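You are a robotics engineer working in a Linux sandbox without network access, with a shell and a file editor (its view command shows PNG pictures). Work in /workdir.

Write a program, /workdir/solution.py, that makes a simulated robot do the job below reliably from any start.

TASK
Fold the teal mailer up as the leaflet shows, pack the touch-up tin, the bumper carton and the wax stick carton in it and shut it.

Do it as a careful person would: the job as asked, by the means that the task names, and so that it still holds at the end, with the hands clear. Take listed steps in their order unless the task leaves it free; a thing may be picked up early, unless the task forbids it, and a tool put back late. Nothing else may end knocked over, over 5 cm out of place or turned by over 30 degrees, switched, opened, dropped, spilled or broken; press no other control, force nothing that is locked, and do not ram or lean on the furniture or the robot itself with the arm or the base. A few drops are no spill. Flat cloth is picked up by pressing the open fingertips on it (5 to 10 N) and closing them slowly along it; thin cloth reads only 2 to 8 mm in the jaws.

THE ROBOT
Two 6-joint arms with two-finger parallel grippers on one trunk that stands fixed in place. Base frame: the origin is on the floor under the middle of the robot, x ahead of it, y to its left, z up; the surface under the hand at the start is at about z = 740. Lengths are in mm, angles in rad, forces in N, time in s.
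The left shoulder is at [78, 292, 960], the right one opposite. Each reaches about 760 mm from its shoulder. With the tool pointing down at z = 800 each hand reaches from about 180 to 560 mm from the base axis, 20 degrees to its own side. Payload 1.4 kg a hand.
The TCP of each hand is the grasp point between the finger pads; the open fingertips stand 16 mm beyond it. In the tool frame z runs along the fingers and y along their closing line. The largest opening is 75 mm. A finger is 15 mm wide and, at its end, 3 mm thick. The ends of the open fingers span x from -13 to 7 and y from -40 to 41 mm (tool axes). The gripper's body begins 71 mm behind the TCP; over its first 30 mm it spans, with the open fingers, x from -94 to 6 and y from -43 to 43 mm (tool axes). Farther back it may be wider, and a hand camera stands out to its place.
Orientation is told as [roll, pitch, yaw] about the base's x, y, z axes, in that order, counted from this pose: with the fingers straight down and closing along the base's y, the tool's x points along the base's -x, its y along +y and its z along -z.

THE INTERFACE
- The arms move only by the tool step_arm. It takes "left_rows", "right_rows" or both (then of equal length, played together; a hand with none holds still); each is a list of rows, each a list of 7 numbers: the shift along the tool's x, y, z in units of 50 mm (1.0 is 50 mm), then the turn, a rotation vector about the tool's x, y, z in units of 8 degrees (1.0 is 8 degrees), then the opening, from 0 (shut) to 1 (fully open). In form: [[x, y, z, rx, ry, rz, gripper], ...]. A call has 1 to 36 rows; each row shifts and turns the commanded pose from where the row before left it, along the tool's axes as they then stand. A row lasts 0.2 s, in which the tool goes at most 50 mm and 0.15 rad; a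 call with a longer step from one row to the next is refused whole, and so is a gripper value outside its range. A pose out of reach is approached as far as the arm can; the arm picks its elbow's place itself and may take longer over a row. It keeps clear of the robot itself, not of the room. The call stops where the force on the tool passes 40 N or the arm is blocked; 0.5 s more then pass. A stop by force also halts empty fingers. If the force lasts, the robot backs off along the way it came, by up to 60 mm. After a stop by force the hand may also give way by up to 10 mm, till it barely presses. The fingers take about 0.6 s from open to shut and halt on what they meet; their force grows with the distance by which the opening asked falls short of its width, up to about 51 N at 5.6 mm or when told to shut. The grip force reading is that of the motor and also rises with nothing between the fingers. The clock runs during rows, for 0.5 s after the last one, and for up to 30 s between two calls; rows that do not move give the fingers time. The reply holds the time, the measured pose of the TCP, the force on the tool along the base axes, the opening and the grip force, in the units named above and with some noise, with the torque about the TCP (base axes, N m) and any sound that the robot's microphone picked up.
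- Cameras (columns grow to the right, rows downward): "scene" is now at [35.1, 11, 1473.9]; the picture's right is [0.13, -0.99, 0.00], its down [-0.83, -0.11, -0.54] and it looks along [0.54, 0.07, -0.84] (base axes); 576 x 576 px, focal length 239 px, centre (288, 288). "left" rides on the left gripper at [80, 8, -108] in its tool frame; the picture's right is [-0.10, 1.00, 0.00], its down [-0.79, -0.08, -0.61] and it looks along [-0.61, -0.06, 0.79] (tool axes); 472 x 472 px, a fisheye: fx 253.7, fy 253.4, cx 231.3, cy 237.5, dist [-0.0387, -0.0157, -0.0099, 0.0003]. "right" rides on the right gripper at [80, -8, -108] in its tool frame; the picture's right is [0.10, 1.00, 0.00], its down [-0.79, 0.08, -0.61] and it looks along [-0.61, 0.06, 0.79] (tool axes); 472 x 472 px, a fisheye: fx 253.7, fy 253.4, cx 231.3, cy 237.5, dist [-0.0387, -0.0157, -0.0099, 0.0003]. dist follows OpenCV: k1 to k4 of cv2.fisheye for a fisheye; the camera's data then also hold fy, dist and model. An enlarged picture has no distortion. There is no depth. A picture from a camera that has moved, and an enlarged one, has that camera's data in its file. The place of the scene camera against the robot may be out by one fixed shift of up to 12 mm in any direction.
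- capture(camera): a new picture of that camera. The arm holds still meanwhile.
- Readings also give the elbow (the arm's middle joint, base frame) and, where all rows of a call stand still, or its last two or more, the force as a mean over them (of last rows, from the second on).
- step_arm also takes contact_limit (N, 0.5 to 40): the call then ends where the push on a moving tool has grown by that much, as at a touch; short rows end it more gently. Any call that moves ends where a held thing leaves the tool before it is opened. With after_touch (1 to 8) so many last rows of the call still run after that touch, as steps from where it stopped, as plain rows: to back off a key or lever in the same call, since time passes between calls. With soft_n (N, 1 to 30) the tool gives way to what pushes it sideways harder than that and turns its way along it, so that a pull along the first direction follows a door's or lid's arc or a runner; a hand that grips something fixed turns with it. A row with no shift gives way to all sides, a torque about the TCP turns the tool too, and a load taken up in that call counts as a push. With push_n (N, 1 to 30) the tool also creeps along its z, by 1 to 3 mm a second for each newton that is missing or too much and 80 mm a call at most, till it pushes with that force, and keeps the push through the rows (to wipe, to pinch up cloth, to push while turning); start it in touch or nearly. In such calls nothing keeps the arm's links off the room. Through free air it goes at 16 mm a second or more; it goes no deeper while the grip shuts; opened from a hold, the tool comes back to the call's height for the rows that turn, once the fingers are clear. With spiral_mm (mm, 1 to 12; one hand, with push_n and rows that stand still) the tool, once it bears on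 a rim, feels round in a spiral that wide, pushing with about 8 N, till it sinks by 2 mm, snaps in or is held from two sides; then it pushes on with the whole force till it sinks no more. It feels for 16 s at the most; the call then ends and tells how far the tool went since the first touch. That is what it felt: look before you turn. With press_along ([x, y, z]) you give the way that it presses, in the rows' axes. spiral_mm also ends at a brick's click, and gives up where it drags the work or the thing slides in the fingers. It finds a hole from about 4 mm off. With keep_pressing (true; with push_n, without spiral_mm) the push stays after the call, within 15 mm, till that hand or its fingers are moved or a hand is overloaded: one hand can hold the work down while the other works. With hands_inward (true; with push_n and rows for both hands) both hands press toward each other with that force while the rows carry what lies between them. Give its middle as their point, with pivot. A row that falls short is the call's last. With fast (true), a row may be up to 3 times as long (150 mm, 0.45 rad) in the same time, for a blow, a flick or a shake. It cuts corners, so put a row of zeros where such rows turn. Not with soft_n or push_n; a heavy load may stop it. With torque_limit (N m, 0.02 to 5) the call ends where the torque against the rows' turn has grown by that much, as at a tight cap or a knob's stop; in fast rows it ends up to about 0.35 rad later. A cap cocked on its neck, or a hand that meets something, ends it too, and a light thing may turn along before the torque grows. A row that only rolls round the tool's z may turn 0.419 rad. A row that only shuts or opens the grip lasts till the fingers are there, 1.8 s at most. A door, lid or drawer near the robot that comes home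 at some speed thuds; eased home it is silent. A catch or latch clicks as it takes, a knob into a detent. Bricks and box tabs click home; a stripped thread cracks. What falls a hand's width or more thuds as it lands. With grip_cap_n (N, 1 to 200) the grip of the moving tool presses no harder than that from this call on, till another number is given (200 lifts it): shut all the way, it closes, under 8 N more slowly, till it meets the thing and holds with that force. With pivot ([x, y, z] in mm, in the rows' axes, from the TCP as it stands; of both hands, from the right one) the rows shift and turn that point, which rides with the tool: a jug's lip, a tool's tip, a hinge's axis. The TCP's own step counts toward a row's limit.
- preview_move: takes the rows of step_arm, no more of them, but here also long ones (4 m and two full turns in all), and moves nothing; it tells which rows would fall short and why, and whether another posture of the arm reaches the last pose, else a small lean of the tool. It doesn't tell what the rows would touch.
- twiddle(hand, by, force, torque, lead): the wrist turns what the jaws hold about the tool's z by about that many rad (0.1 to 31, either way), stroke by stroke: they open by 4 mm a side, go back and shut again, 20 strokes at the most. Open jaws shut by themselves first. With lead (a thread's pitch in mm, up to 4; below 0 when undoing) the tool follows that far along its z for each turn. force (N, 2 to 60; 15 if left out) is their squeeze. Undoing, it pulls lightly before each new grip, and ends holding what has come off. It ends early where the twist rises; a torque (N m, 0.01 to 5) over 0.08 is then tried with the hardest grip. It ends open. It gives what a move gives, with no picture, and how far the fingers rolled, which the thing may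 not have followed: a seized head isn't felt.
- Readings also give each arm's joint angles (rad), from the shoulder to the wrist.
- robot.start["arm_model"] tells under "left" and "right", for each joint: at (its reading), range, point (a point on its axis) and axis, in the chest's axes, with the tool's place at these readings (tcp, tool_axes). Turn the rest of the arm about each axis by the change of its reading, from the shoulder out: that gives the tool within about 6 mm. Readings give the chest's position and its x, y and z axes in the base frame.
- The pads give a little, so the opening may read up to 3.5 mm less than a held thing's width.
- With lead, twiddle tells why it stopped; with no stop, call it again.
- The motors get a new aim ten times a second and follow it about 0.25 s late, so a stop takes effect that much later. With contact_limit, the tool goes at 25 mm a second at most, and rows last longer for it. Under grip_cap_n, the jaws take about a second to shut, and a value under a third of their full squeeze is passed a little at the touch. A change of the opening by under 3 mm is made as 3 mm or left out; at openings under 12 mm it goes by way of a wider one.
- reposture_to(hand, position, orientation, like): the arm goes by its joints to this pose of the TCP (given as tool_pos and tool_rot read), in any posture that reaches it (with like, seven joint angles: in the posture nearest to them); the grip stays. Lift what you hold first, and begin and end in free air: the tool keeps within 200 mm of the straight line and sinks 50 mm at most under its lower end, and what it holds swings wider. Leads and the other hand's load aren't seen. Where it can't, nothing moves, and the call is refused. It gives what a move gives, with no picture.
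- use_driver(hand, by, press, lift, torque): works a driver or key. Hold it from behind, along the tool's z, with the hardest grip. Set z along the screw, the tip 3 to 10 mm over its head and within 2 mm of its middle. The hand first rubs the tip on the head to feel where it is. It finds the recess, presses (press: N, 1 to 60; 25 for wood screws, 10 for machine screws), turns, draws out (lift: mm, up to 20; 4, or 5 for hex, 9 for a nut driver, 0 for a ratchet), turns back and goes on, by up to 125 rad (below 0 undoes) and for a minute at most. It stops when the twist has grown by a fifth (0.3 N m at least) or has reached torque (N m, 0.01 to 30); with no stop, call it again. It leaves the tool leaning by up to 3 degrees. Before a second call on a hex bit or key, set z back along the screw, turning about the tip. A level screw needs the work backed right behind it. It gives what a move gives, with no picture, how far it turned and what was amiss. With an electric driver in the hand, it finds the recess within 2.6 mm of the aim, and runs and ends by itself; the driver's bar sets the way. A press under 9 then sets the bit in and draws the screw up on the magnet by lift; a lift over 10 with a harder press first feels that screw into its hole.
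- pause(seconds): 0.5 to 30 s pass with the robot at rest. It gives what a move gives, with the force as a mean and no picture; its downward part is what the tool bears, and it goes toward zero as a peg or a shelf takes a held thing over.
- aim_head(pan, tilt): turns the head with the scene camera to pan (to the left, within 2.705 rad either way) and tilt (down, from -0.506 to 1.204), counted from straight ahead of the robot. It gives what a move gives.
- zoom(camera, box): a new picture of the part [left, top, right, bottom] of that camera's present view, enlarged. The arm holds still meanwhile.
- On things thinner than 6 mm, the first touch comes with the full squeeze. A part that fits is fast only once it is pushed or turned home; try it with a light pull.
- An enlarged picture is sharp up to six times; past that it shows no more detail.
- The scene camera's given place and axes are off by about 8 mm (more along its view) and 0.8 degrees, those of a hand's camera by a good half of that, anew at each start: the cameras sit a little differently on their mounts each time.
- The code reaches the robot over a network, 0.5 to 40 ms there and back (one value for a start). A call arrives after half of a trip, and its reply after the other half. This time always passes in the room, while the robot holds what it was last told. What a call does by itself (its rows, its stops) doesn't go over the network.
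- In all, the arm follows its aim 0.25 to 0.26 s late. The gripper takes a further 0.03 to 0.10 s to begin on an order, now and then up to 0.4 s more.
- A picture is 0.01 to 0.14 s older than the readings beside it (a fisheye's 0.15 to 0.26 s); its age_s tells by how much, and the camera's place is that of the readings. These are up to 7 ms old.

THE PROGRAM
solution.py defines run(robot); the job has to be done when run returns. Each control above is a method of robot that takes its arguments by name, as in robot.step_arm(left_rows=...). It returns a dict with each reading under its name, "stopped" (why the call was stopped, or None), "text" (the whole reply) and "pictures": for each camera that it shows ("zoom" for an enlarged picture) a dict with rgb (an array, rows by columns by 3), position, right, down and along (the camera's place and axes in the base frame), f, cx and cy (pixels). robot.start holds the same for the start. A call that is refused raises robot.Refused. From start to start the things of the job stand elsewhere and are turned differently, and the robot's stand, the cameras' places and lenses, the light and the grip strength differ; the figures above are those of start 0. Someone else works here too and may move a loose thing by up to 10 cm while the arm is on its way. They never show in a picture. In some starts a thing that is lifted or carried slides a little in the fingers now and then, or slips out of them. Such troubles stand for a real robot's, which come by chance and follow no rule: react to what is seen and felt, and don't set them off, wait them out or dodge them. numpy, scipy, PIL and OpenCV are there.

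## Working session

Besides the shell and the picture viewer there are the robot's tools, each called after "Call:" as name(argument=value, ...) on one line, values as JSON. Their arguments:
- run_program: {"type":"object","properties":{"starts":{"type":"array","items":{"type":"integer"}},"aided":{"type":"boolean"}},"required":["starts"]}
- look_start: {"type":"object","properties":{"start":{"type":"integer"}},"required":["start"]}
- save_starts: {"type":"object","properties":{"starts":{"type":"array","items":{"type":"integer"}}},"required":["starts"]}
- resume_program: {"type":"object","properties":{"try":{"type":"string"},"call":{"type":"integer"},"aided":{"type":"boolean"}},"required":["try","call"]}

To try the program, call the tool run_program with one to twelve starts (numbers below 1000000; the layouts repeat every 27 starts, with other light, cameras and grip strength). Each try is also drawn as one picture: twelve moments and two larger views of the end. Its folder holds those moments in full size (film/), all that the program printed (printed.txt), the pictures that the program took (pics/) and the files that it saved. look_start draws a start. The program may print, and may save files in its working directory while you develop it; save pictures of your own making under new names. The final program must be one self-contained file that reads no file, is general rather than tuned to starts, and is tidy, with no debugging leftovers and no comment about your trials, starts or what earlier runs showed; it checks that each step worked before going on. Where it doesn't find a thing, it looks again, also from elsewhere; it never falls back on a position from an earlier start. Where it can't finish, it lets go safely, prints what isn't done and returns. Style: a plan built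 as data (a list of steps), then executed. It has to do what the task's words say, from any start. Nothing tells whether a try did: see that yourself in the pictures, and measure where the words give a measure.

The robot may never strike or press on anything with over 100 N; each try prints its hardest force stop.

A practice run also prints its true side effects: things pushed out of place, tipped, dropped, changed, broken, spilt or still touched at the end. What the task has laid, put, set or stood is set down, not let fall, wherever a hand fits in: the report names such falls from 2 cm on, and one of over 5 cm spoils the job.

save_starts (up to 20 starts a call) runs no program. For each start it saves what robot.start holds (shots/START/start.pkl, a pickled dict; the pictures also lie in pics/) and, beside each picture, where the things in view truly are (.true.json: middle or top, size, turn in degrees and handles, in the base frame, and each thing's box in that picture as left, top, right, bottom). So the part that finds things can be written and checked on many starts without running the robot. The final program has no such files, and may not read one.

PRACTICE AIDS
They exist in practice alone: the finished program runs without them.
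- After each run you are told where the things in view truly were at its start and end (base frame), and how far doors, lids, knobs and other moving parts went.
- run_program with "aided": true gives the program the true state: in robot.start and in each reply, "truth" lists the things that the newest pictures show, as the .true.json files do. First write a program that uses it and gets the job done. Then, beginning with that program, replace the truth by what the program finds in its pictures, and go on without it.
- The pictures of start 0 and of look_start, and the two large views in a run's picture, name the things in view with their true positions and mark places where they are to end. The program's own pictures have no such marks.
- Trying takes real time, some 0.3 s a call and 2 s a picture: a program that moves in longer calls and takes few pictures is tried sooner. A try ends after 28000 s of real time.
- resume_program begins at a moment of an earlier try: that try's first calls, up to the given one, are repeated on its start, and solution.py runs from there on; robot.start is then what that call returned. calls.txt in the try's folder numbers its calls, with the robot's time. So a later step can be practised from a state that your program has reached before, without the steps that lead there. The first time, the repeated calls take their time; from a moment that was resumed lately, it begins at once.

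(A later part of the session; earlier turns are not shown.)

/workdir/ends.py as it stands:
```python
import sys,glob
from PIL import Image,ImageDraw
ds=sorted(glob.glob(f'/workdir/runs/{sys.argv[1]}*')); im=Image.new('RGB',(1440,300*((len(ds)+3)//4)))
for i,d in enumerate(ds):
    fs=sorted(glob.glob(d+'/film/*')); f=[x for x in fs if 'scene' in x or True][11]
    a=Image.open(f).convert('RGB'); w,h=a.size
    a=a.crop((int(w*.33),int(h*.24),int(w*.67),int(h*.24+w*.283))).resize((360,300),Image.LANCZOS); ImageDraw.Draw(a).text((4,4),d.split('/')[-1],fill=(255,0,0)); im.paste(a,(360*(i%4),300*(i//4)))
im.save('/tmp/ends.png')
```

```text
truly, parts that move: teal mailer left front ear turns from 90 (shut) to 0 (open) degrees: -0 at the start, -77.7 to 158.7 on the way, 89.5 at the end; teal mailer front wall turns from 90 (shut) to 0 (open) degrees: 0 at the start, 0 to 162.5 on the way, 89.4 at the end; teal mailer left outer wall turns from 90 (shut) to 0 (open) degrees: -0 at the start, -2.8 to 90.4 on the way, 89.7 at the end; teal mailer left wall top turns from 90 (shut) to 0 (open) degrees: 0 at the start, -0.7 to 99.3 on the way, 80.9 at the end; teal mailer left inner wall turns from 90 (shut) to 0 (open) degrees: 0 at the start, 0 to 110 on the way, 98.5 at the end; teal mailer right outer wall turns from 90 (shut) to 0 (open) degrees: -0 at the start, -0.3 to 90.4 on the way, 89.7 at the end; teal mailer right wall top turns from 90 (shut) to 0 (open) degrees: 0 at the start, -0.2 to 99.4 on the way, 80.3 at the end; teal mailer right front ear turns from 90 (shut) to 0 (open) degrees: -0 at the start, -77.7 to 157.8 on the way, 89.5 at the end
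The mailer is packed and shut.

start 1015: the program ran to its end; ended at 1074 s after 622 calls; force stops 0; side effects: none; picture: runs/145_start1015/film.png
truly, at the start (base frame, mm): teal mailer middle [328.0, -144.0, 741.0], turned -65.0 degrees; touch-up tin middle [466.0, 159.0, 751.0], turned -12.0 degrees; teal mailer inside top [332.0, -143.0, 743.0], turned -65.0 degrees; bumper carton middle [490.0, -431.0, 750.0], turned -93.0 degrees; wax stick carton middle [641.0, -254.0, 749.0], turned 66.0 degrees; teal mailer left wall top middle [253.0, 15.0, 741.0], turned to 0.0 degrees (shut 90.0, open 0.0); teal mailer left inner wall middle [237.0, 48.0, 741.0], turned to 0.0 degrees (shut 90.0, open 0.0); teal mailer left outer wall middle [269.0, -19.0, 741.0], turned to -0.0 degrees (shut 90.0, open 0.0); teal mailer left back ear middle [356.0, 7.0, 741.0], turned to 0.0 degrees (shut 90.0, open 0.0); teal mailer left front ear middle [194.0, -70.0, 741.0], turned to -0.0 degrees (shut 90.0, open 0.0); teal mailer left lid wing middle [441.0, 39.0, 741.0], turned to 0.0 degrees (shut 90.0, open 0.0); teal mailer right front ear middle [301.0, -296.0, 741.0], turned to -0.0 degrees (shut 90.0, open 0.0); teal mailer back wall middle [411.0, -105.0, 741.0], turned to -0.0 degrees (shut 90.0, open 0.0); teal mailer front wall middle [246.0, -183.0, 741.0], turned to 0.0 degrees (shut 90.0, open 0.0); teal mailer right outer wall middle [387.0, -269.0, 741.0], turned to -0.0 degrees (shut 90.0, open 0.0); teal mailer right wall top middle [404.0, -303.0, 741.0], turned to 0.0 degrees (shut 90.0, open 0.0)
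truly, at the end (base frame, mm): teal mailer middle [412.0, 4.0, 741.0], turned -90.0 degrees; touch-up tin middle [413.0, 61.0, 754.0], turned 8.0 degrees; teal mailer inside top [416.0, 4.0, 743.0], turned -90.0 degrees; bumper carton middle [413.0, -5.0, 753.0], turned 1.0 degrees; wax stick carton middle [417.0, -58.0, 752.0], turned 1.0 degrees; teal mailer left wall top middle [411.0, 104.0, 811.0], turned to 81.2 degrees (shut 90.0, open 0.0); teal mailer left front ear middle [380.0, 104.0, 775.0], turned to 89.5 degrees (shut 90.0, open 0.0); teal mailer right wall top middle [412.0, -96.0, 811.0], turned to 80.8 degrees (shut 90.0, open 0.0); teal mailer left outer wall middle [411.0, 107.0, 776.0], turned to 89.7 degrees (shut 90.0, open 0.0); teal mailer right front ear middle [380.0, -96.0, 775.0], turned to 89.5 degrees (shut 90.0, open 0.0); teal mailer left inner wall middle [411.0, 100.0, 778.0], turned to 98.2 degrees (shut 90.0, open 0.0); teal mailer left lid wing middle [413.0, 94.0, 783.0], turned to 95.0 degrees (shut 90.0, open 0.0); teal mailer right outer wall middle [412.0, -100.0, 776.0], turned to 89.7 degrees (shut 90.0, open 0.0); teal mailer right inner wall middle [412.0, -93.0, 778.0], turned to 98.6 degrees (shut 90.0, open 0.0); teal mailer right lid wing middle [414.0, -84.0, 783.0], turned to 98.9 degrees (shut 90.0, open 0.0)
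truly, parts that move: teal mailer left wall top turns from 90 (shut) to 0 (open) degrees: 0 at the start, -0.7 to 98.6 on the way, 81.2 at the end; teal mailer left inner wall turns from 90 (shut) to 0 (open) degrees: 0 at the start, 0 to 103.1 on the way, 98.2 at the end; teal mailer left outer wall turns from 90 (shut) to 0 (open) degrees: -0 at the start, -3.5 to 90.4 on the way, 89.7 at the end; teal mailer left back ear turns from 90 (shut) to 0 (open) degrees: 0 at the start, -78.8 to 155.7 on the way, 89.5 at the end; teal mailer left front ear turns from 90 (shut) to 0 (open) degrees: -0 at the start, -77.9 to 160.1 on the way, 89.5 at the end; teal mailer left lid wing turns from 90 (shut) to 0 (open) degrees: 0 at the start, -0.1 to 165.8 on the way, 95 at the end; teal mailer right front ear turns from 90 (shut) to 0 (open) degrees: -0 at the start, -77.9 to 160.3 on the way, 89.5 at the end; teal mailer back wall turns from 90 (shut) to 0 (open) degrees: -0 at the start, -0 to 162.8 on the way, 90.9 at the end
The mailer is packed and shut.

start 1016: the program ran to its end; ended at 1043 s after 603 calls; force stops 0; side effects: none; picture: runs/145_start1016/film.png
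truly, at the start (base frame, mm): teal mailer middle [399.0, -69.0, 741.0], turned -78.0 degrees; touch-up tin middle [659.0, 185.0, 751.0], turned -17.0 degrees; teal mailer inside top [403.0, -68.0, 743.0], turned -78.0 degrees; bumper carton middle [330.0, -364.0, 750.0], turned -5.0 degrees; wax stick carton middle [627.0, -228.0, 749.0], turned 156.0 degrees; teal mailer left front ear middle [286.0, 35.0, 741.0], turned to -0.0 degrees (shut 90.0, open 0.0); teal mailer left outer wall middle [371.0, 66.0, 741.0], turned to -0.0 degrees (shut 90.0, open 0.0); teal mailer left wall top middle [363.0, 103.0, 741.0], turned to 0.0 degrees (shut 90.0, open 0.0); teal mailer front wall middle [310.0, -87.0, 741.0], turned to 0.0 degrees (shut 90.0, open 0.0); teal mailer right front ear middle [337.0, -210.0, 741.0], turned to -0.0 degrees (shut 90.0, open 0.0); teal mailer left inner wall middle [356.0, 140.0, 741.0], turned to 0.0 degrees (shut 90.0, open 0.0); teal mailer right wall top middle [435.0, -241.0, 741.0], turned to 0.0 degrees (shut 90.0, open 0.0); teal mailer right outer wall middle [427.0, -204.0, 741.0], turned to -0.0 degrees (shut 90.0, open 0.0); teal mailer right inner wall middle [443.0, -277.0, 741.0], turned to 0.0 degrees (shut 90.0, open 0.0); teal mailer left back ear middle [461.0, 72.0, 741.0], turned to 0.0 degrees (shut 90.0, open 0.0); teal mailer back wall middle [488.0, -50.0, 741.0], turned to -0.0 degrees (shut 90.0, open 0.0)
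truly, at the end (base frame, mm): teal mailer middle [405.0, 4.0, 741.0], turned -92.0 degrees; touch-up tin middle [411.0, 56.0, 754.0], turned -2.0 degrees; teal mailer inside top [409.0, 4.0, 743.0], turned -92.0 degrees; bumper carton middle [405.0, -6.0, 753.0], turned -1.0 degrees; wax stick carton middle [400.0, -58.0, 752.0], turned 179.0 degrees; teal mailer right wall top middle [403.0, -96.0, 811.0], turned to 80.1 degrees (shut 90.0, open 0.0); teal mailer right front ear middle [371.0, -95.0, 775.0], turned to 89.5 degrees (shut 90.0, open 0.0); teal mailer left wall top middle [408.0, 104.0, 811.0], turned to 81.1 degrees (shut 90.0, open 0.0); teal mailer left front ear middle [376.0, 105.0, 775.0], turned to 89.5 degrees (shut 90.0, open 0.0); teal mailer right outer wall middle [402.0, -99.0, 776.0], turned to 89.7 degrees (shut 90.0, open 0.0); teal mailer right inner wall middle [403.0, -92.0, 778.0], turned to 99.2 degrees (shut 90.0, open 0.0); teal mailer left outer wall middle [408.0, 108.0, 776.0], turned to 89.7 degrees (shut 90.0, open 0.0); teal mailer right lid wing middle [405.0, -84.0, 783.0], turned to 97.9 degrees (shut 90.0, open 0.0); teal mailer left inner wall middle [408.0, 100.0, 778.0], turned to 98.3 degrees (shut 90.0, open 0.0); teal mailer left lid wing middle [409.0, 94.0, 783.0], turned to 94.6 degrees (shut 90.0, open 0.0)
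truly, parts that move: teal mailer left front ear turns from 90 (shut) to 0 (open) degrees: -0 at the start, -77.7 to 161.1 on the way, 89.5 at the end; teal mailer left outer wall turns from 90 (shut) to 0 (open) degrees: -0 at the start, -2.8 to 90.4 on the way, 89.7 at the end; teal mailer left wall top turns from 90 (shut) to 0 (open) degrees: 0 at the start, -0.8 to 99.4 on the way, 81.1 at the end; teal mailer front wall turns from 90 (shut) to 0 (open) degrees: 0 at the start, 0 to 162.5 on the way, 89.4 at the end; teal mailer right front ear turns from 90 (shut) to 0 (open) degrees: -0 at the start, -77.7 to 158.6 on the way, 89.5 at the end; teal mailer left inner wall turns from 90 (shut) to 0 (open) degrees: 0 at the start, 0 to 109.7 on the way, 98.3 at the end; teal mailer right wall top turns from 90 (shut) to 0 (open) degrees: 0 at the start, -0.8 to 99.5 on the way, 80.1 at the end; teal mailer right outer wall turns from 90 (shut) to 0 (open) degrees: -0 at the start, -0.4 to 90.4 on the way, 89.7 at the end
The mailer is packed and shut.

start 1017: the program ran to its end; ended at 1153 s after 658 calls; force stops 1, the hardest at 40 N; side effects: none; picture: runs/145_start1017/film.png
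truly, at the start (base frame, mm): teal mailer middle [329.0, -120.0, 741.0], turned -120.0 degrees; touch-up tin middle [567.0, 55.0, 751.0], turned -89.0 degrees; teal mailer inside top [332.0, -122.0, 743.0], turned -120.0 degrees; bumper carton middle [267.0, -418.0, 750.0], turned 179.0 degrees; wax stick carton middle [528.0, -467.0, 749.0], turned -91.0 degrees; teal mailer front wall middle [250.0, -74.0, 741.0], turned to 0.0 degrees (shut 90.0, open 0.0); teal mailer left front ear middle [315.0, 33.0, 741.0], turned to -0.0 degrees (shut 90.0, open 0.0); teal mailer left outer wall middle [398.0, -1.0, 741.0], turned to -0.0 degrees (shut 90.0, open 0.0); teal mailer left wall top middle [418.0, 32.0, 741.0], turned to 0.0 degrees (shut 90.0, open 0.0); teal mailer right back ear middle [343.0, -273.0, 741.0], turned to 0.0 degrees (shut 90.0, open 0.0); teal mailer left inner wall middle [436.0, 64.0, 741.0], turned to 0.0 degrees (shut 90.0, open 0.0); teal mailer right front ear middle [188.0, -183.0, 741.0], turned to -0.0 degrees (shut 90.0, open 0.0); teal mailer right lid wing middle [425.0, -313.0, 741.0], turned to 0.0 degrees (shut 90.0, open 0.0); teal mailer right wall top middle [240.0, -272.0, 741.0], turned to 0.0 degrees (shut 90.0, open 0.0); teal mailer right outer wall middle [259.0, -239.0, 741.0], turned to -0.0 degrees (shut 90.0, open 0.0); teal mailer right inner wall middle [221.0, -304.0, 741.0], turned to 0.0 degrees (shut 90.0, open 0.0)
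truly, at the end (base frame, mm): teal mailer middle [410.0, -3.0, 741.0], turned -92.0 degrees; touch-up tin middle [416.0, 50.0, 754.0], turned -65.0 degrees; teal mailer inside top [414.0, -4.0, 743.0], turned -92.0 degrees; bumper carton middle [415.0, -13.0, 753.0], turned 178.0 degrees; wax stick carton middle [411.0, -68.0, 752.0], turned -3.0 degrees; teal mailer right wall top middle [406.0, -103.0, 811.0], turned to 80.7 degrees (shut 90.0, open 0.0); teal mailer right front ear middle [374.0, -102.0, 775.0], turned to 89.5 degrees (shut 90.0, open 0.0); teal mailer left wall top middle [414.0, 97.0, 811.0], turned to 80.8 degrees (shut 90.0, open 0.0); teal mailer left front ear middle [382.0, 98.0, 775.0], turned to 89.5 degrees (shut 90.0, open 0.0); teal mailer right outer wall middle [405.0, -107.0, 776.0], turned to 89.7 degrees (shut 90.0, open 0.0); teal mailer left outer wall middle [414.0, 100.0, 776.0], turned to 89.7 degrees (shut 90.0, open 0.0); teal mailer right inner wall middle [406.0, -100.0, 778.0], turned to 98.6 degrees (shut 90.0, open 0.0); teal mailer left inner wall middle [414.0, 93.0, 778.0], turned to 98.6 degrees (shut 90.0, open 0.0); teal mailer right lid wing middle [408.0, -92.0, 783.0], turned to 98.2 degrees (shut 90.0, open 0.0); teal mailer left lid wing middle [415.0, 88.0, 783.0], turned to 90.8 degrees (shut 90.0, open 0.0)
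truly, parts that move: teal mailer front wall turns from 90 (shut) to 0 (open) degrees: 0 at the start, 0 to 162.5 on the way, 89.4 at the end; teal mailer left front ear turns from 90 (shut) to 0 (open) degrees: -0 at the start, -77.8 to 158.9 on the way, 89.5 at the end; teal mailer left outer wall turns from 90 (shut) to 0 (open) degrees: -0 at the start, -3 to 90.4 on the way, 89.7 at the end; teal mailer left wall top turns from 90 (shut) to 0 (open) degrees: 0 at the start, -0.8 to 99.2 on the way, 80.8 at the end; teal mailer right back ear turns from 90 (shut) to 0 (open) degrees: 0 at the start, -77.1 to 160.8 on the way, 89.5 at the end; teal mailer left inner wall turns from 90 (shut) to 0 (open) degrees: 0 at the start, 0 to 110 on the way, 98.6 at the end; teal mailer right front ear turns from 90 (shut) to 0 (open) degrees: -0 at the start, -77.8 to 158.6 on the way, 89.5 at the end; teal mailer right lid wing turns from 90 (shut) to 0 (open) degrees: 0 at the start, -19.1 to 171 on the way, 98.2 at the end
Trouble in the step "roll the right side wall and latch it": a hand was held up.
Trouble in the step "roll the right side wall and latch it": the card does not give way.
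The mailer is packed and shut.

start 1018: the program ran to its end; ended at 1009 s after 583 calls; force stops 0; side effects: none; picture: runs/145_start1018/film.png
truly, at the start (base frame, mm): teal mailer middle [380.0, -76.0, 741.0], turned -77.0 degrees; touch-up tin middle [512.0, 192.0, 751.0], turned -6.0 degrees; teal mailer inside top [384.0, -75.0, 743.0], turned -77.0 degrees; bumper carton middle [563.0, -361.0, 750.0], turned 154.0 degrees; wax stick carton middle [676.0, -259.0, 749.0], turned 6.0 degrees; teal mailer left wall top middle [339.0, 95.0, 741.0], turned to 0.0 degrees (shut 90.0, open 0.0); teal mailer left outer wall middle [348.0, 58.0, 741.0], turned to -0.0 degrees (shut 90.0, open 0.0); teal mailer left inner wall middle [331.0, 131.0, 741.0], turned to 0.0 degrees (shut 90.0, open 0.0); teal mailer left front ear middle [264.0, 25.0, 741.0], turned to -0.0 degrees (shut 90.0, open 0.0); teal mailer right front ear middle [322.0, -219.0, 741.0], turned to -0.0 degrees (shut 90.0, open 0.0); teal mailer left back ear middle [438.0, 66.0, 741.0], turned to 0.0 degrees (shut 90.0, open 0.0); teal mailer right outer wall middle [412.0, -211.0, 741.0], turned to -0.0 degrees (shut 90.0, open 0.0); teal mailer right wall top middle [421.0, -247.0, 741.0], turned to 0.0 degrees (shut 90.0, open 0.0); teal mailer right inner wall middle [429.0, -284.0, 741.0], turned to 0.0 degrees (shut 90.0, open 0.0); teal mailer front wall middle [292.0, -97.0, 741.0], turned to 0.0 degrees (shut 90.0, open 0.0); teal mailer right back ear middle [496.0, -177.0, 741.0], turned to 0.0 degrees (shut 90.0, open 0.0)
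truly, at the end (base frame, mm): teal mailer middle [419.0, -3.0, 741.0], turned -90.0 degrees; touch-up tin middle [425.0, 52.0, 754.0], turned 10.0 degrees; teal mailer inside top [423.0, -3.0, 743.0], turned -90.0 degrees; bumper carton middle [424.0, -13.0, 753.0], turned -179.0 degrees; wax stick carton middle [427.0, -67.0, 752.0], turned 0.0 degrees; teal mailer right wall top middle [420.0, -103.0, 811.0], turned to 80.5 degrees (shut 90.0, open 0.0); teal mailer right front ear middle [389.0, -103.0, 775.0], turned to 89.5 degrees (shut 90.0, open 0.0); teal mailer left wall top middle [419.0, 97.0, 811.0], turned to 80.3 degrees (shut 90.0, open 0.0); teal mailer left front ear middle [387.0, 97.0, 775.0], turned to 89.5 degrees (shut 90.0, open 0.0); teal mailer right outer wall middle [420.0, -106.0, 776.0], turned to 89.7 degrees (shut 90.0, open 0.0); teal mailer right inner wall middle [420.0, -99.0, 778.0], turned to 98.8 degrees (shut 90.0, open 0.0); teal mailer left outer wall middle [419.0, 101.0, 776.0], turned to 89.7 degrees (shut 90.0, open 0.0); teal mailer left inner wall middle [419.0, 94.0, 778.0], turned to 99.0 degrees (shut 90.0, open 0.0); teal mailer right lid wing middle [422.0, -91.0, 783.0], turned to 99.0 degrees (shut 90.0, open 0.0); teal mailer left lid wing middle [420.0, 88.0, 783.0], turned to 92.7 degrees (shut 90.0, open 0.0)
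truly, parts that move: teal mailer left wall top turns from 90 (shut) to 0 (open) degrees: 0 at the start, -0.8 to 99.3 on the way, 80.3 at the end; teal mailer left outer wall turns from 90 (shut) to 0 (open) degrees: -0 at the start, -2.6 to 90.4 on the way, 89.7 at the end; teal mailer left inner wall turns from 90 (shut) to 0 (open) degrees: 0 at the start, 0 to 110.3 on the way, 99 at the end; teal mailer left front ear turns from 90 (shut) to 0 (open) degrees: -0 at the start, -78 to 157.7 on the way, 89.5 at the end; teal mailer right front ear turns from 90 (shut) to 0 (open) degrees: -0 at the start, -78 to 157.1 on the way, 89.5 at the end; teal mailer left back ear turns from 90 (shut) to 0 (open) degrees: 0 at the start, -75.6 to 152.8 on the way, 89.5 at the end; teal mailer right outer wall turns from 90 (shut) to 0 (open) degrees: -0 at the start, -0 to 90.4 on the way, 89.7 at the end; teal mailer right wall top turns from 90 (shut) to 0 (open) degrees: 0 at the start, -0.7 to 99.6 on the way, 80.5 at the end
The mailer is packed and shut.

start 1019: the program ran to its end; ended at 1006 s after 586 calls; force stops 0; side effects: none; picture: runs/145_start1019/film.png
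truly, at the start (base frame, mm): teal mailer middle [279.0, -126.0, 741.0], turned -65.0 degrees; touch-up tin middle [456.0, 215.0, 751.0], turned -76.0 degrees; teal mailer inside top [283.0, -124.0, 743.0], turned -65.0 degrees; bumper carton middle [485.0, -425.0, 750.0], turned -151.0 degrees; wax stick carton middle [366.0, -481.0, 749.0], turned 103.0 degrees; teal mailer left back ear middle [308.0, 25.0, 741.0], turned to 0.0 degrees (shut 90.0, open 0.0); teal mailer left outer wall middle [221.0, -1.0, 741.0], turned to -0.0 degrees (shut 90.0, open 0.0); teal mailer left wall top middle [206.0, 34.0, 741.0], turned to 0.0 degrees (shut 90.0, open 0.0); teal mailer left inner wall middle [190.0, 67.0, 741.0], turned to 0.0 degrees (shut 90.0, open 0.0); teal mailer left lid wing middle [394.0, 56.0, 741.0], turned to 0.0 degrees (shut 90.0, open 0.0); teal mailer back wall middle [362.0, -88.0, 741.0], turned to -0.0 degrees (shut 90.0, open 0.0); teal mailer left front ear middle [145.0, -50.0, 741.0], turned to -0.0 degrees (shut 90.0, open 0.0); teal mailer lid middle [443.0, -50.0, 741.0], turned to -0.0 degrees (shut 90.0, open 0.0); teal mailer right front ear middle [250.0, -277.0, 741.0], turned to -0.0 degrees (shut 90.0, open 0.0); teal mailer front wall middle [197.0, -164.0, 741.0], turned to 0.0 degrees (shut 90.0, open 0.0); teal mailer right outer wall middle [337.0, -251.0, 741.0], turned to -0.0 degrees (shut 90.0, open 0.0)
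truly, at the end (base frame, mm): teal mailer middle [425.0, -1.0, 741.0], turned -88.0 degrees; touch-up tin middle [426.0, 52.0, 754.0], turned -60.0 degrees; teal mailer inside top [429.0, -1.0, 743.0], turned -88.0 degrees; bumper carton middle [434.0, -9.0, 753.0], turned -179.0 degrees; wax stick carton middle [431.0, -65.0, 752.0], turned -178.0 degrees; teal mailer right wall top middle [429.0, -101.0, 811.0], turned to 80.3 degrees (shut 90.0, open 0.0); teal mailer left wall top middle [421.0, 99.0, 811.0], turned to 80.5 degrees (shut 90.0, open 0.0); teal mailer left front ear middle [390.0, 98.0, 775.0], turned to 89.5 degrees (shut 90.0, open 0.0); teal mailer right outer wall middle [429.0, -105.0, 776.0], turned to 89.7 degrees (shut 90.0, open 0.0); teal mailer left outer wall middle [421.0, 102.0, 776.0], turned to 89.7 degrees (shut 90.0, open 0.0); teal mailer right inner wall middle [428.0, -98.0, 778.0], turned to 99.0 degrees (shut 90.0, open 0.0); teal mailer left inner wall middle [422.0, 95.0, 778.0], turned to 98.8 degrees (shut 90.0, open 0.0); teal mailer right lid wing middle [430.0, -89.0, 783.0], turned to 99.1 degrees (shut 90.0, open 0.0); teal mailer left lid wing middle [424.0, 87.0, 783.0], turned to 98.7 degrees (shut 90.0, open 0.0)
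truly, parts that move: teal mailer left back ear turns from 90 (shut) to 0 (open) degrees: 0 at the start, -71.9 to 151.9 on the way, 89.5 at the end; teal mailer left outer wall turns from 90 (shut) to 0 (open) degrees: -0 at the start, -2.2 to 90.4 on the way, 89.7 at the end; teal mailer left wall top turns from 90 (shut) to 0 (open) degrees: 0 at the start, -0.9 to 97.9 on the way, 80.5 at the end; teal mailer left inner wall turns from 90 (shut) to 0 (open) degrees: 0 at the start, 0 to 109.9 on the way, 98.8 at the end; teal mailer left lid wing turns from 90 (shut) to 0 (open) degrees: 0 at the start, 0 to 172 on the way, 98.7 at the end; teal mailer back wall turns from 90 (shut) to 0 (open) degrees: -0 at the start, -0 to 160.7 on the way, 90.9 at the end; teal mailer left front ear turns from 90 (shut) to 0 (open) degrees: -0 at the start, -76.3 to 157 on the way, 89.5 at the end; teal mailer lid turns from 90 (shut) to 0 (open) degrees: -0 at the start, -5.2 to 91.5 on the way, 91.5 at the end
The mailer is packed and shut.

start 1020: the program ran to its end; ended at 1057 s after 626 calls; force stops 0; side effects: none; picture: runs/145_start1020/film.png
truly, at the start (base frame, mm): teal mailer middle [431.0, 47.0, 741.0], turned -67.0 degrees; touch-up tin middle [493.0, 323.0, 751.0], turned 144.0 degrees; teal mailer inside top [435.0, 49.0, 743.0], turned -67.0 degrees; bumper carton middle [600.0, -279.0, 750.0], turned 153.0 degrees; wax stick carton middle [647.0, -384.0, 749.0], turned -83.0 degrees; teal mailer left inner wall middle [348.0, 244.0, 741.0], turned to 0.0 degrees (shut 90.0, open 0.0); teal mailer left wall top middle [363.0, 210.0, 741.0], turned to 0.0 degrees (shut 90.0, open 0.0); teal mailer left outer wall middle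 [377.0, 175.0, 741.0], turned to -0.0 degrees (shut 90.0, open 0.0); teal mailer left back ear middle [465.0, 197.0, 741.0], turned to 0.0 degrees (shut 90.0, open 0.0); teal mailer left front ear middle [300.0, 128.0, 741.0], turned to -0.0 degrees (shut 90.0, open 0.0); teal mailer left lid wing middle [552.0, 226.0, 741.0], turned to 0.0 degrees (shut 90.0, open 0.0)
truly, at the end (base frame, mm): teal mailer middle [413.0, -2.0, 741.0], turned -94.0 degrees; touch-up tin middle [419.0, 51.0, 754.0], turned 137.0 degrees; teal mailer inside top [417.0, -2.0, 743.0], turned -94.0 degrees; bumper carton middle [413.0, -13.0, 753.0], turned 177.0 degrees; wax stick carton middle [407.0, -68.0, 752.0], turned -3.0 degrees; teal mailer right wall top middle [407.0, -101.0, 811.0], turned to 80.9 degrees (shut 90.0, open 0.0); teal mailer right front ear middle [375.0, -99.0, 775.0], turned to 89.5 degrees (shut 90.0, open 0.0); teal mailer left front ear middle [387.0, 100.0, 775.0], turned to 89.5 degrees (shut 90.0, open 0.0); teal mailer left wall top middle [419.0, 99.0, 811.0], turned to 82.2 degrees (shut 90.0, open 0.0); teal mailer right outer wall middle [406.0, -105.0, 776.0], turned to 89.7 degrees (shut 90.0, open 0.0); teal mailer left outer wall middle [419.0, 102.0, 776.0], turned to 89.6 degrees (shut 90.0, open 0.0); teal mailer right inner wall middle [407.0, -98.0, 778.0], turned to 98.4 degrees (shut 90.0, open 0.0); teal mailer left inner wall middle [419.0, 95.0, 777.0], turned to 97.1 degrees (shut 90.0, open 0.0); teal mailer right lid wing middle [409.0, -91.0, 783.0], turned to 95.8 degrees (shut 90.0, open 0.0); teal mailer left lid wing middle [420.0, 89.0, 783.0], turned to 93.7 degrees (shut 90.0, open 0.0)
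truly, parts that move: teal mailer left inner wall turns from 90 (shut) to 0 (open) degrees: 0 at the start, 0 to 110.4 on the way, 97.1 at the end; teal mailer left wall top turns from 90 (shut) to 0 (open) degrees: 0 at the start, -0.8 to 98.5 on the way, 82.2 at the end; teal mailer left outer wall turns from 90 (shut) to 0 (open) degrees: -0 at the start, -3.6 to 90.4 on the way, 89.6 at the end; teal mailer left back ear turns from 90 (shut) to 0 (open) degrees: 0 at the start, -78.8 to 152.2 on the way, 89.5 at the end; teal mailer left front ear turns from 90 (shut) to 0 (open) degrees: -0 at the start, -77.7 to 162.3 on the way, 89.5 at the end; teal mailer left lid wing turns from 90 (shut) to 0 (open) degrees: 0 at the start, -0.1 to 163.5 on the way, 93.7 at the end; teal mailer right front ear turns from 90 (shut) to 0 (open) degrees: -0 at the start, -77.7 to 161 on the way, 89.5 at the end; teal mailer front wall turns from 90 (shut) to 0 (open) degrees: 0 at the start, 0 to 162.6 on the way, 89.4 at the end
The mailer is packed and shut.

start 1021: the program ran to its end; ended at 1122 s after 633 calls; force stops 0; side effects: none; picture: runs/145_start1021/film.png
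truly, at the start (base frame, mm): teal mailer middle [393.0, -101.0, 741.0], turned -78.0 degrees; touch-up tin middle [611.0, 172.0, 751.0], turned -11.0 degrees; teal mailer inside top [396.0, -100.0, 743.0], turned -78.0 degrees; bumper carton middle [514.0, -396.0, 750.0], turned -78.0 degrees; wax stick carton middle [601.0, -294.0, 749.0], turned 129.0 degrees; teal mailer left front ear middle [279.0, 3.0, 741.0], turned to -0.0 degrees (shut 90.0, open 0.0); teal mailer left wall top middle [356.0, 71.0, 741.0], turned to 0.0 degrees (shut 90.0, open 0.0); teal mailer left inner wall middle [349.0, 108.0, 741.0], turned to 0.0 degrees (shut 90.0, open 0.0); teal mailer left outer wall middle [364.0, 34.0, 741.0], turned to -0.0 degrees (shut 90.0, open 0.0); teal mailer right front ear middle [331.0, -242.0, 741.0], turned to -0.0 degrees (shut 90.0, open 0.0); teal mailer front wall middle [304.0, -119.0, 741.0], turned to 0.0 degrees (shut 90.0, open 0.0); teal mailer left back ear middle [455.0, 40.0, 741.0], turned to 0.0 degrees (shut 90.0, open 0.0); teal mailer right outer wall middle [421.0, -236.0, 741.0], turned to -0.0 degrees (shut 90.0, open 0.0); teal mailer right wall top middle [429.0, -273.0, 741.0], turned to 0.0 degrees (shut 90.0, open 0.0); teal mailer right inner wall middle [436.0, -309.0, 741.0], turned to 0.0 degrees (shut 90.0, open 0.0); teal mailer back wall middle [482.0, -82.0, 741.0], turned to -0.0 degrees (shut 90.0, open 0.0)
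truly, at the end (base frame, mm): teal mailer middle [422.0, -5.0, 741.0], turned -90.0 degrees; touch-up tin middle [424.0, 47.0, 754.0], turned 3.0 degrees; teal mailer inside top [426.0, -5.0, 743.0], turned -90.0 degrees; bumper carton middle [425.0, -14.0, 753.0], turned 1.0 degrees; wax stick carton middle [426.0, -68.0, 752.0], turned -179.0 degrees; teal mailer right wall top middle [422.0, -105.0, 811.0], turned to 81.0 degrees (shut 90.0, open 0.0); teal mailer left wall top middle [421.0, 95.0, 811.0], turned to 81.4 degrees (shut 90.0, open 0.0); teal mailer left front ear middle [390.0, 95.0, 775.0], turned to 89.5 degrees (shut 90.0, open 0.0); teal mailer right outer wall middle [422.0, -108.0, 776.0], turned to 89.7 degrees (shut 90.0, open 0.0); teal mailer right inner wall middle [422.0, -101.0, 778.0], turned to 98.3 degrees (shut 90.0, open 0.0); teal mailer left outer wall middle [421.0, 99.0, 776.0], turned to 89.7 degrees (shut 90.0, open 0.0); teal mailer right lid wing middle [424.0, -93.0, 783.0], turned to 99.0 degrees (shut 90.0, open 0.0); teal mailer left inner wall middle [421.0, 91.0, 778.0], turned to 98.0 degrees (shut 90.0, open 0.0); teal mailer left lid wing middle [423.0, 87.0, 783.0], turned to 90.4 degrees (shut 90.0, open 0.0)
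truly, parts that move: teal mailer left front ear turns from 90 (shut) to 0 (open) degrees: -0 at the start, -77.7 to 160.7 on the way, 89.5 at the end; teal mailer left wall top turns from 90 (shut) to 0 (open) degrees: 0 at the start, -0.9 to 99 on the way, 81.4 at the end; teal mailer left inner wall turns from 90 (shut) to 0 (open) degrees: 0 at the start, 0 to 110.1 on the way, 98 at the end; teal mailer left outer wall turns from 90 (shut) to 0 (open) degrees: -0 at the start, -3.1 to 90.4 on the way, 89.7 at the end; teal mailer right front ear turns from 90 (shut) to 0 (open) degrees: -0 at the start, -77.7 to 156.8 on the way, 89.5 at the end; teal mailer front wall turns from 90 (shut) to 0 (open) degrees: 0 at the start, 0 to 162.5 on the way, 89.3 at the end; teal mailer left back ear turns from 90 (shut) to 0 (open) degrees: 0 at the start, -77.5 to 152.8 on the way, 89.5 at the end; teal mailer right outer wall turns from 90 (shut) to 0 (open) degrees: -0 at the start, -0.5 to 90.4 on the way, 89.7 at the end
Trouble in the step "roll the left side wall and latch it": it does not look right.
The mailer is packed and shut.

start 1022: the program ran to its end; ended at 969 s after 555 calls; force stops 0; side effects: none; picture: runs/145_start1022/film.png
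truly, at the start (base frame, mm): teal mailer middle [365.0, 33.0, 741.0], turned -60.0 degrees; touch-up tin middle [550.0, 309.0, 751.0], turned -63.0 degrees; teal mailer inside top [369.0, 35.0, 743.0], turned -60.0 degrees; bumper carton middle [332.0, -443.0, 750.0], turned 75.0 degrees; wax stick carton middle [463.0, -291.0, 749.0], turned -8.0 degrees; teal mailer left front ear middle [225.0, 98.0, 741.0], turned to -0.0 degrees (shut 90.0, open 0.0); teal mailer left outer wall middle [297.0, 154.0, 741.0], turned to -0.0 degrees (shut 90.0, open 0.0); teal mailer front wall middle [286.0, -11.0, 741.0], turned to 0.0 degrees (shut 90.0, open 0.0); teal mailer left wall top middle [278.0, 186.0, 741.0], turned to 0.0 degrees (shut 90.0, open 0.0); teal mailer right front ear middle [349.0, -120.0, 741.0], turned to -0.0 degrees (shut 90.0, open 0.0); teal mailer left inner wall middle [260.0, 219.0, 741.0], turned to 0.0 degrees (shut 90.0, open 0.0); teal mailer left back ear middle [381.0, 187.0, 741.0], turned to 0.0 degrees (shut 90.0, open 0.0); teal mailer right inner wall middle [470.0, -152.0, 741.0], turned to 0.0 degrees (shut 90.0, open 0.0); teal mailer right wall top middle [452.0, -119.0, 741.0], turned to 0.0 degrees (shut 90.0, open 0.0); teal mailer back wall middle [444.0, 78.0, 741.0], turned to -0.0 degrees (shut 90.0, open 0.0); teal mailer right outer wall middle [433.0, -87.0, 741.0], turned to -0.0 degrees (shut 90.0, open 0.0)
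truly, at the end (base frame, mm): teal mailer middle [403.0, -3.0, 741.0], turned -92.0 degrees; touch-up tin middle [408.0, 50.0, 754.0], turned -66.0 degrees; teal mailer inside top [407.0, -4.0, 743.0], turned -92.0 degrees; bumper carton middle [408.0, -14.0, 753.0], turned 171.0 degrees; wax stick carton middle [404.0, -70.0, 752.0], turned -1.0 degrees; teal mailer right wall top middle [400.0, -104.0, 811.0], turned to 80.5 degrees (shut 90.0, open 0.0); teal mailer right front ear middle [368.0, -103.0, 775.0], turned to 89.5 degrees (shut 90.0, open 0.0); teal mailer left wall top middle [406.0, 97.0, 811.0], turned to 81.1 degrees (shut 90.0, open 0.0); teal mailer left front ear middle [374.0, 98.0, 775.0], turned to 89.5 degrees (shut 90.0, open 0.0); teal mailer right outer wall middle [400.0, -107.0, 776.0], turned to 89.7 degrees (shut 90.0, open 0.0); teal mailer left outer wall middle [406.0, 100.0, 776.0], turned to 89.7 degrees (shut 90.0, open 0.0); teal mailer right inner wall middle [400.0, -100.0, 778.0], turned to 98.8 degrees (shut 90.0, open 0.0); teal mailer left inner wall middle [406.0, 93.0, 778.0], turned to 98.2 degrees (shut 90.0, open 0.0); teal mailer right lid wing middle [402.0, -92.0, 783.0], turned to 98.1 degrees (shut 90.0, open 0.0); teal mailer left lid wing middle [408.0, 87.0, 783.0], turned to 93.9 degrees (shut 90.0, open 0.0)
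truly, parts that move: teal mailer left front ear turns from 90 (shut) to 0 (open) degrees: -0 at the start, -77.5 to 157.9 on the way, 89.5 at the end; teal mailer left outer wall turns from 90 (shut) to 0 (open) degrees: -0 at the start, -3 to 90.4 on the way, 89.7 at the end; teal mailer front wall turns from 90 (shut) to 0 (open) degrees: 0 at the start, 0 to 162.5 on the way, 89.4 at the end; teal mailer left wall top turns from 90 (shut) to 0 (open) degrees: 0 at the start, -0.8 to 99.1 on the way, 81.1 at the end; teal mailer right front ear turns from 90 (shut) to 0 (open) degrees: -0 at the start, -77.5 to 162.9 on the way, 89.5 at the end; teal mailer left inner wall turns from 90 (shut) to 0 (open) degrees: 0 at the start, 0 to 103.2 on the way, 98.2 at the end; teal mailer left back ear turns from 90 (shut) to 0 (open) degrees: 0 at the start, -78 to 148.2 on the way, 89.5 at the end; teal mailer right inner wall turns from 90 (shut) to 0 (open) degrees: 0 at the start, 0 to 108.9 on the way, 98.8 at the end
The mailer is packed and shut.

start 1023: the program ran to its end; ended at 1055 s after 617 calls; force stops 0; side effects: none; picture: runs/145_start1023/film.png
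truly, at the start (base frame, mm): teal mailer middle [254.0, 54.0, 741.0], turned -100.0 degrees; touch-up tin middle [521.0, 254.0, 751.0], turned 54.0 degrees; teal mailer inside top [258.0, 54.0, 743.0], turned -100.0 degrees; bumper carton middle [402.0, -210.0, 750.0], turned 1.0 degrees; wax stick carton middle [487.0, -387.0, 749.0], turned -123.0 degrees; teal mailer back wall middle [344.0, 38.0, 741.0], turned to -0.0 degrees (shut 90.0, open 0.0); teal mailer left back ear middle [365.0, 161.0, 741.0], turned to 0.0 degrees (shut 90.0, open 0.0); teal mailer lid middle [432.0, 22.0, 741.0], turned to -0.0 degrees (shut 90.0, open 0.0); teal mailer left outer wall middle [279.0, 190.0, 741.0], turned to -0.0 degrees (shut 90.0, open 0.0); teal mailer left lid wing middle [453.0, 137.0, 741.0], turned to 0.0 degrees (shut 90.0, open 0.0); teal mailer left wall top middle [286.0, 227.0, 741.0], turned to 0.0 degrees (shut 90.0, open 0.0); teal mailer front wall middle [165.0, 71.0, 741.0], turned to -0.0 degrees (shut 90.0, open 0.0); teal mailer right back ear middle [320.0, -85.0, 741.0], turned to 0.0 degrees (shut 90.0, open 0.0); teal mailer left front ear middle [189.0, 194.0, 741.0], turned to -0.0 degrees (shut 90.0, open 0.0); teal mailer right outer wall middle [229.0, -81.0, 741.0], turned to -0.0 degrees (shut 90.0, open 0.0); teal mailer right lid wing middle [410.0, -94.0, 741.0], turned to 0.0 degrees (shut 90.0, open 0.0)
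truly, at the end (base frame, mm): teal mailer middle [429.0, 2.0, 741.0], turned -89.0 degrees; touch-up tin middle [429.0, 59.0, 754.0], turned 55.0 degrees; teal mailer inside top [433.0, 2.0, 743.0], turned -89.0 degrees; bumper carton middle [438.0, -9.0, 753.0], turned 1.0 degrees; wax stick carton middle [436.0, -63.0, 752.0], turned -177.0 degrees; teal mailer left wall top middle [427.0, 102.0, 811.0], turned to 80.9 degrees (shut 90.0, open 0.0); teal mailer left front ear middle [395.0, 101.0, 775.0], turned to 89.5 degrees (shut 90.0, open 0.0); teal mailer right wall top middle [431.0, -98.0, 811.0], turned to 80.3 degrees (shut 90.0, open 0.0); teal mailer right front ear middle [399.0, -99.0, 775.0], turned to 89.5 degrees (shut 90.0, open 0.0); teal mailer left outer wall middle [427.0, 105.0, 776.0], turned to 89.7 degrees (shut 90.0, open 0.0); teal mailer left inner wall middle [427.0, 98.0, 778.0], turned to 98.5 degrees (shut 90.0, open 0.0); teal mailer right outer wall middle [431.0, -102.0, 776.0], turned to 89.7 degrees (shut 90.0, open 0.0); teal mailer left lid wing middle [429.0, 91.0, 783.0], turned to 95.4 degrees (shut 90.0, open 0.0); teal mailer right inner wall middle [431.0, -95.0, 778.0], turned to 99.0 degrees (shut 90.0, open 0.0); teal mailer right lid wing middle [432.0, -86.0, 783.0], turned to 99.1 degrees (shut 90.0, open 0.0)
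truly, parts that move: teal mailer back wall turns from 90 (shut) to 0 (open) degrees: -0 at the start, -0 to 161.3 on the way, 90.9 at the end; teal mailer left back ear turns from 90 (shut) to 0 (open) degrees: 0 at the start, -74.4 to 151.8 on the way, 89.5 at the end; teal mailer lid turns from 90 (shut) to 0 (open) degrees: -0 at the start, -5.7 to 91.5 on the way, 91.5 at the end; teal mailer left outer wall turns from 90 (shut) to 0 (open) degrees: -0 at the start, -2.8 to 90.4 on the way, 89.7 at the end; teal mailer left lid wing turns from 90 (shut) to 0 (open) degrees: 0 at the start, 0 to 167.6 on the way, 95.4 at the end; teal mailer left wall top turns from 90 (shut) to 0 (open) degrees: 0 at the start, -0.9 to 99.4 on the way, 80.9 at the end; teal mailer front wall turns from 90 (shut) to 0 (open) degrees: -0 at the start, -0 to 162.3 on the way, 89.4 at the end; teal mailer right back ear turns from 90 (shut) to 0 (open) degrees: 0 at the start, -74.4 to 165.9 on the way, 89.5 at the end
The mailer is packed and shut.
```

```bash
cd /workdir && for d in runs/145*; do echo "$d: $(cat $d/printed.txt | tr '\n' ' ')"; done; python3 ends.py 145
```

```text
runs/145_start1012: The mailer is packed and shut. 
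runs/145_start1013: The mailer is packed and shut. 
runs/145_start1014: The mailer is packed and shut. 
runs/145_start1015: The mailer is packed and shut. 
runs/145_start1016: The mailer is packed and shut. 
runs/145_start1017: Trouble in the step "roll the right side wall and latch it": a hand was held up. Trouble in the step "roll the right side wall and latch it": the card does not give way. The mailer is packed and shut. 
runs/145_start1018: The mailer is packed and shut. 
runs/145_start1019: The mailer is packed and shut. 
runs/145_start1020: The mailer is packed and shut. 
runs/145_start1021: Trouble in the step "roll the left side wall and latch it": it does not look right. The mailer is packed and shut. 
runs/145_start1022: The mailer is packed and shut. 
runs/145_start1023: The mailer is packed and shut. 
```

View /tmp/ends.png

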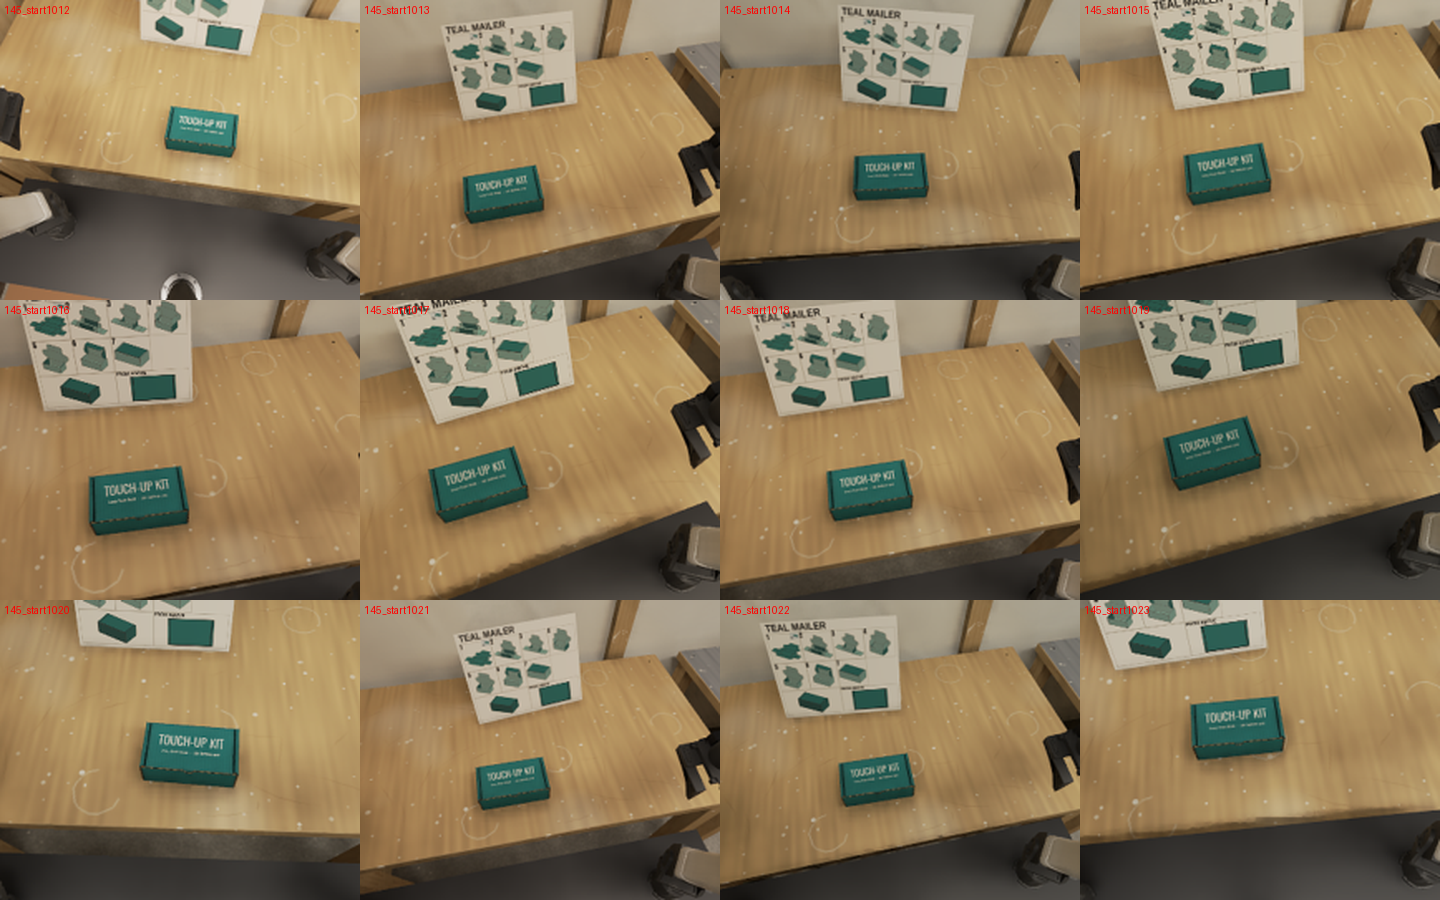

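```bash
cd /workdir; head -3 runs/145_start1017/calls.txt | cut -c1-200; grep -n -i -E "stop|reposture|click" runs/145_start1017/calls.txt | cut -c1-220 | head -20; echo; grep -n -i -E "stop|reposture|click" runs/145_start1021/calls.txt | cut -c1-220 | head; grep -n "def roll_side" -A62 src/5_folding.py
```

```text
1 5.0 s step_arm
2 5.0 s capture
3 5.1 s zoom
413:413 738.6 s reposture_to
415:415 743.1 s reposture_to
443:443 795.4 s reposture_to
445:445 799.5 s reposture_to
656:656 1148.7 s reposture_to
658:658 1153.0 s reposture_to

362:362 652.3 s reposture_to
364:364 657.1 s reposture_to
631:631 1118.0 s reposture_to
633:633 1122.3 s reposture_to
433:def roll_side(bot, hand, v=-8):
434-    """Rolls a side wall over the ears, pinches its two layers and wipes down them until both tabs have clicked."""
435-    def way(z, gap, down=0, u=100, **more):
436-        return Way((u, v, z), aim(270, 30, 90), gap, (0, 0, -down), **more)
437-
438-    if bot.angle(hand, 'outer') > 80 and bot.angle(hand, 'top') + bot.angle(hand, 'inner') > 150:
439-        bot.go(hand, way(110, 50).moved((0, -40, 0)), way(75, 50, u=92), way(28, 50, u=92, step=8))
440-    else:
441-        bot.clicks = 0
442-        turn_side(bot, hand, v)
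443-    bot.go(hand, way(28, 20, u=98, step=3), way(30, 0), settle=8, grip_cap_n=28)
444-    for grip in (8, 11, 14):
445-        bot.go(hand, way(30, 14, step=3), settle=3, grip_cap_n=200)
446-        bot.go(hand, way(30, 0), settle=8, grip_cap_n=grip)
447-        for z, down in ((26, 5), (22, 10), (19, 14), (18, 17)):
448-            bot.go(hand, way(z, 0, down, step=2), settle=4)
449-            if bot.clicks > 1 or bot.where(hand)[2] < 17:
450-                break
451-        z = bot.where(hand)[2]
452-        bot.go(hand, *[way(z, 0, down * t) for t in (.75, .5, .25, 0)], settle=2)
453-        bot.go(hand, way(z, 16), settle=3)
454-        if bot.clicks > 1:
455-            bot.latched.add(hand)
456-            bot.angles.update(bot.fast())
457-            break
458-    bot.go(hand, way(28, 24, u=99), settle=2, grip_cap_n=200)
459-    bot.go(hand, way(100, 24, u=99).moved((0, -40, 0)), settle=2)
460-
461-
462-# ---- Shutting the lid ----
463-
464-def straddle_way(bot, lid, tuck, clear=0, force=(0, 0, 0), lean=36):
465-    """The open fingers astride the corner between lid and tuck flap; the deeper they sit, the more the flap bends."""
466-    X, gap = fold({**bot.angles, 'lid': lid, 'tuck': tuck})['tuck'], np.interp(tuck, (90, 112), (57, 48)) + clear
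467-    R = turn('x', np.clip(lid - 15, -6, 34)) @ aim(0, np.interp(lid, (10, 55), (lean, 30)), 180)
468-    return Way(apply(X, (0, 283, -HALF_CARD - clear)), R, gap, force, (2, -np.sign(R[1, 1]) * gap / 2, 16),
469-               {'lid': lid, 'tuck': tuck}, 6)
470-
471-
472-def lid_way(bot, lid, tilt=5, gap=70, force=0, clear=0):
473-    """The rear one of the open fingers on the lid."""
474-    X, R = fold({**bot.angles, 'lid': lid})['lid'], turn('x', tilt) @ aim(0, 28, 180)
475-    tip = 2, np.sign(R[1, 1]) * gap / 2, 16
476-    return Way(apply(X, (0, 195, -HALF_CARD - clear)), R, gap, X[:3, 2] * force, tip, {'lid': lid}, 5)
477-
478-
479-def tucked_in(bot):
480-    """Whether the tuck flap's end lies behind the front wall."""
481-    _, v, z = apply(fold(bot.angles)['tuck'], (0, 298, 0))
482-    return v > -62 and z < 64
483-
484-
485-def over_box(bot, hand):
486-    return bot.where(hand)[0] < 60
487-
488-
489-def look_at_lid(bot, hand):
490-    """Looks at the lid and the tuck flap from the side, wherever they have sprung to."""
491-    bot.go(hand, Way((175, -45, 150), aim(340, 45, 170), 50), settle=2)
492-    bot.angles = rescan([bot.view(hand)], bot.mailer, bot.angles, ['lid'])
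493-    if bot.angles['lid'] < 60:  # nothing holds the flap
494-        bot.angles['tuck'] = np.clip(bot.angles['tuck'], 58 * (bot.angles['lid'] > 25), 58)
495-    bot.look(hand, {'lid': 6, 'tuck': 10}, moved=5)
```

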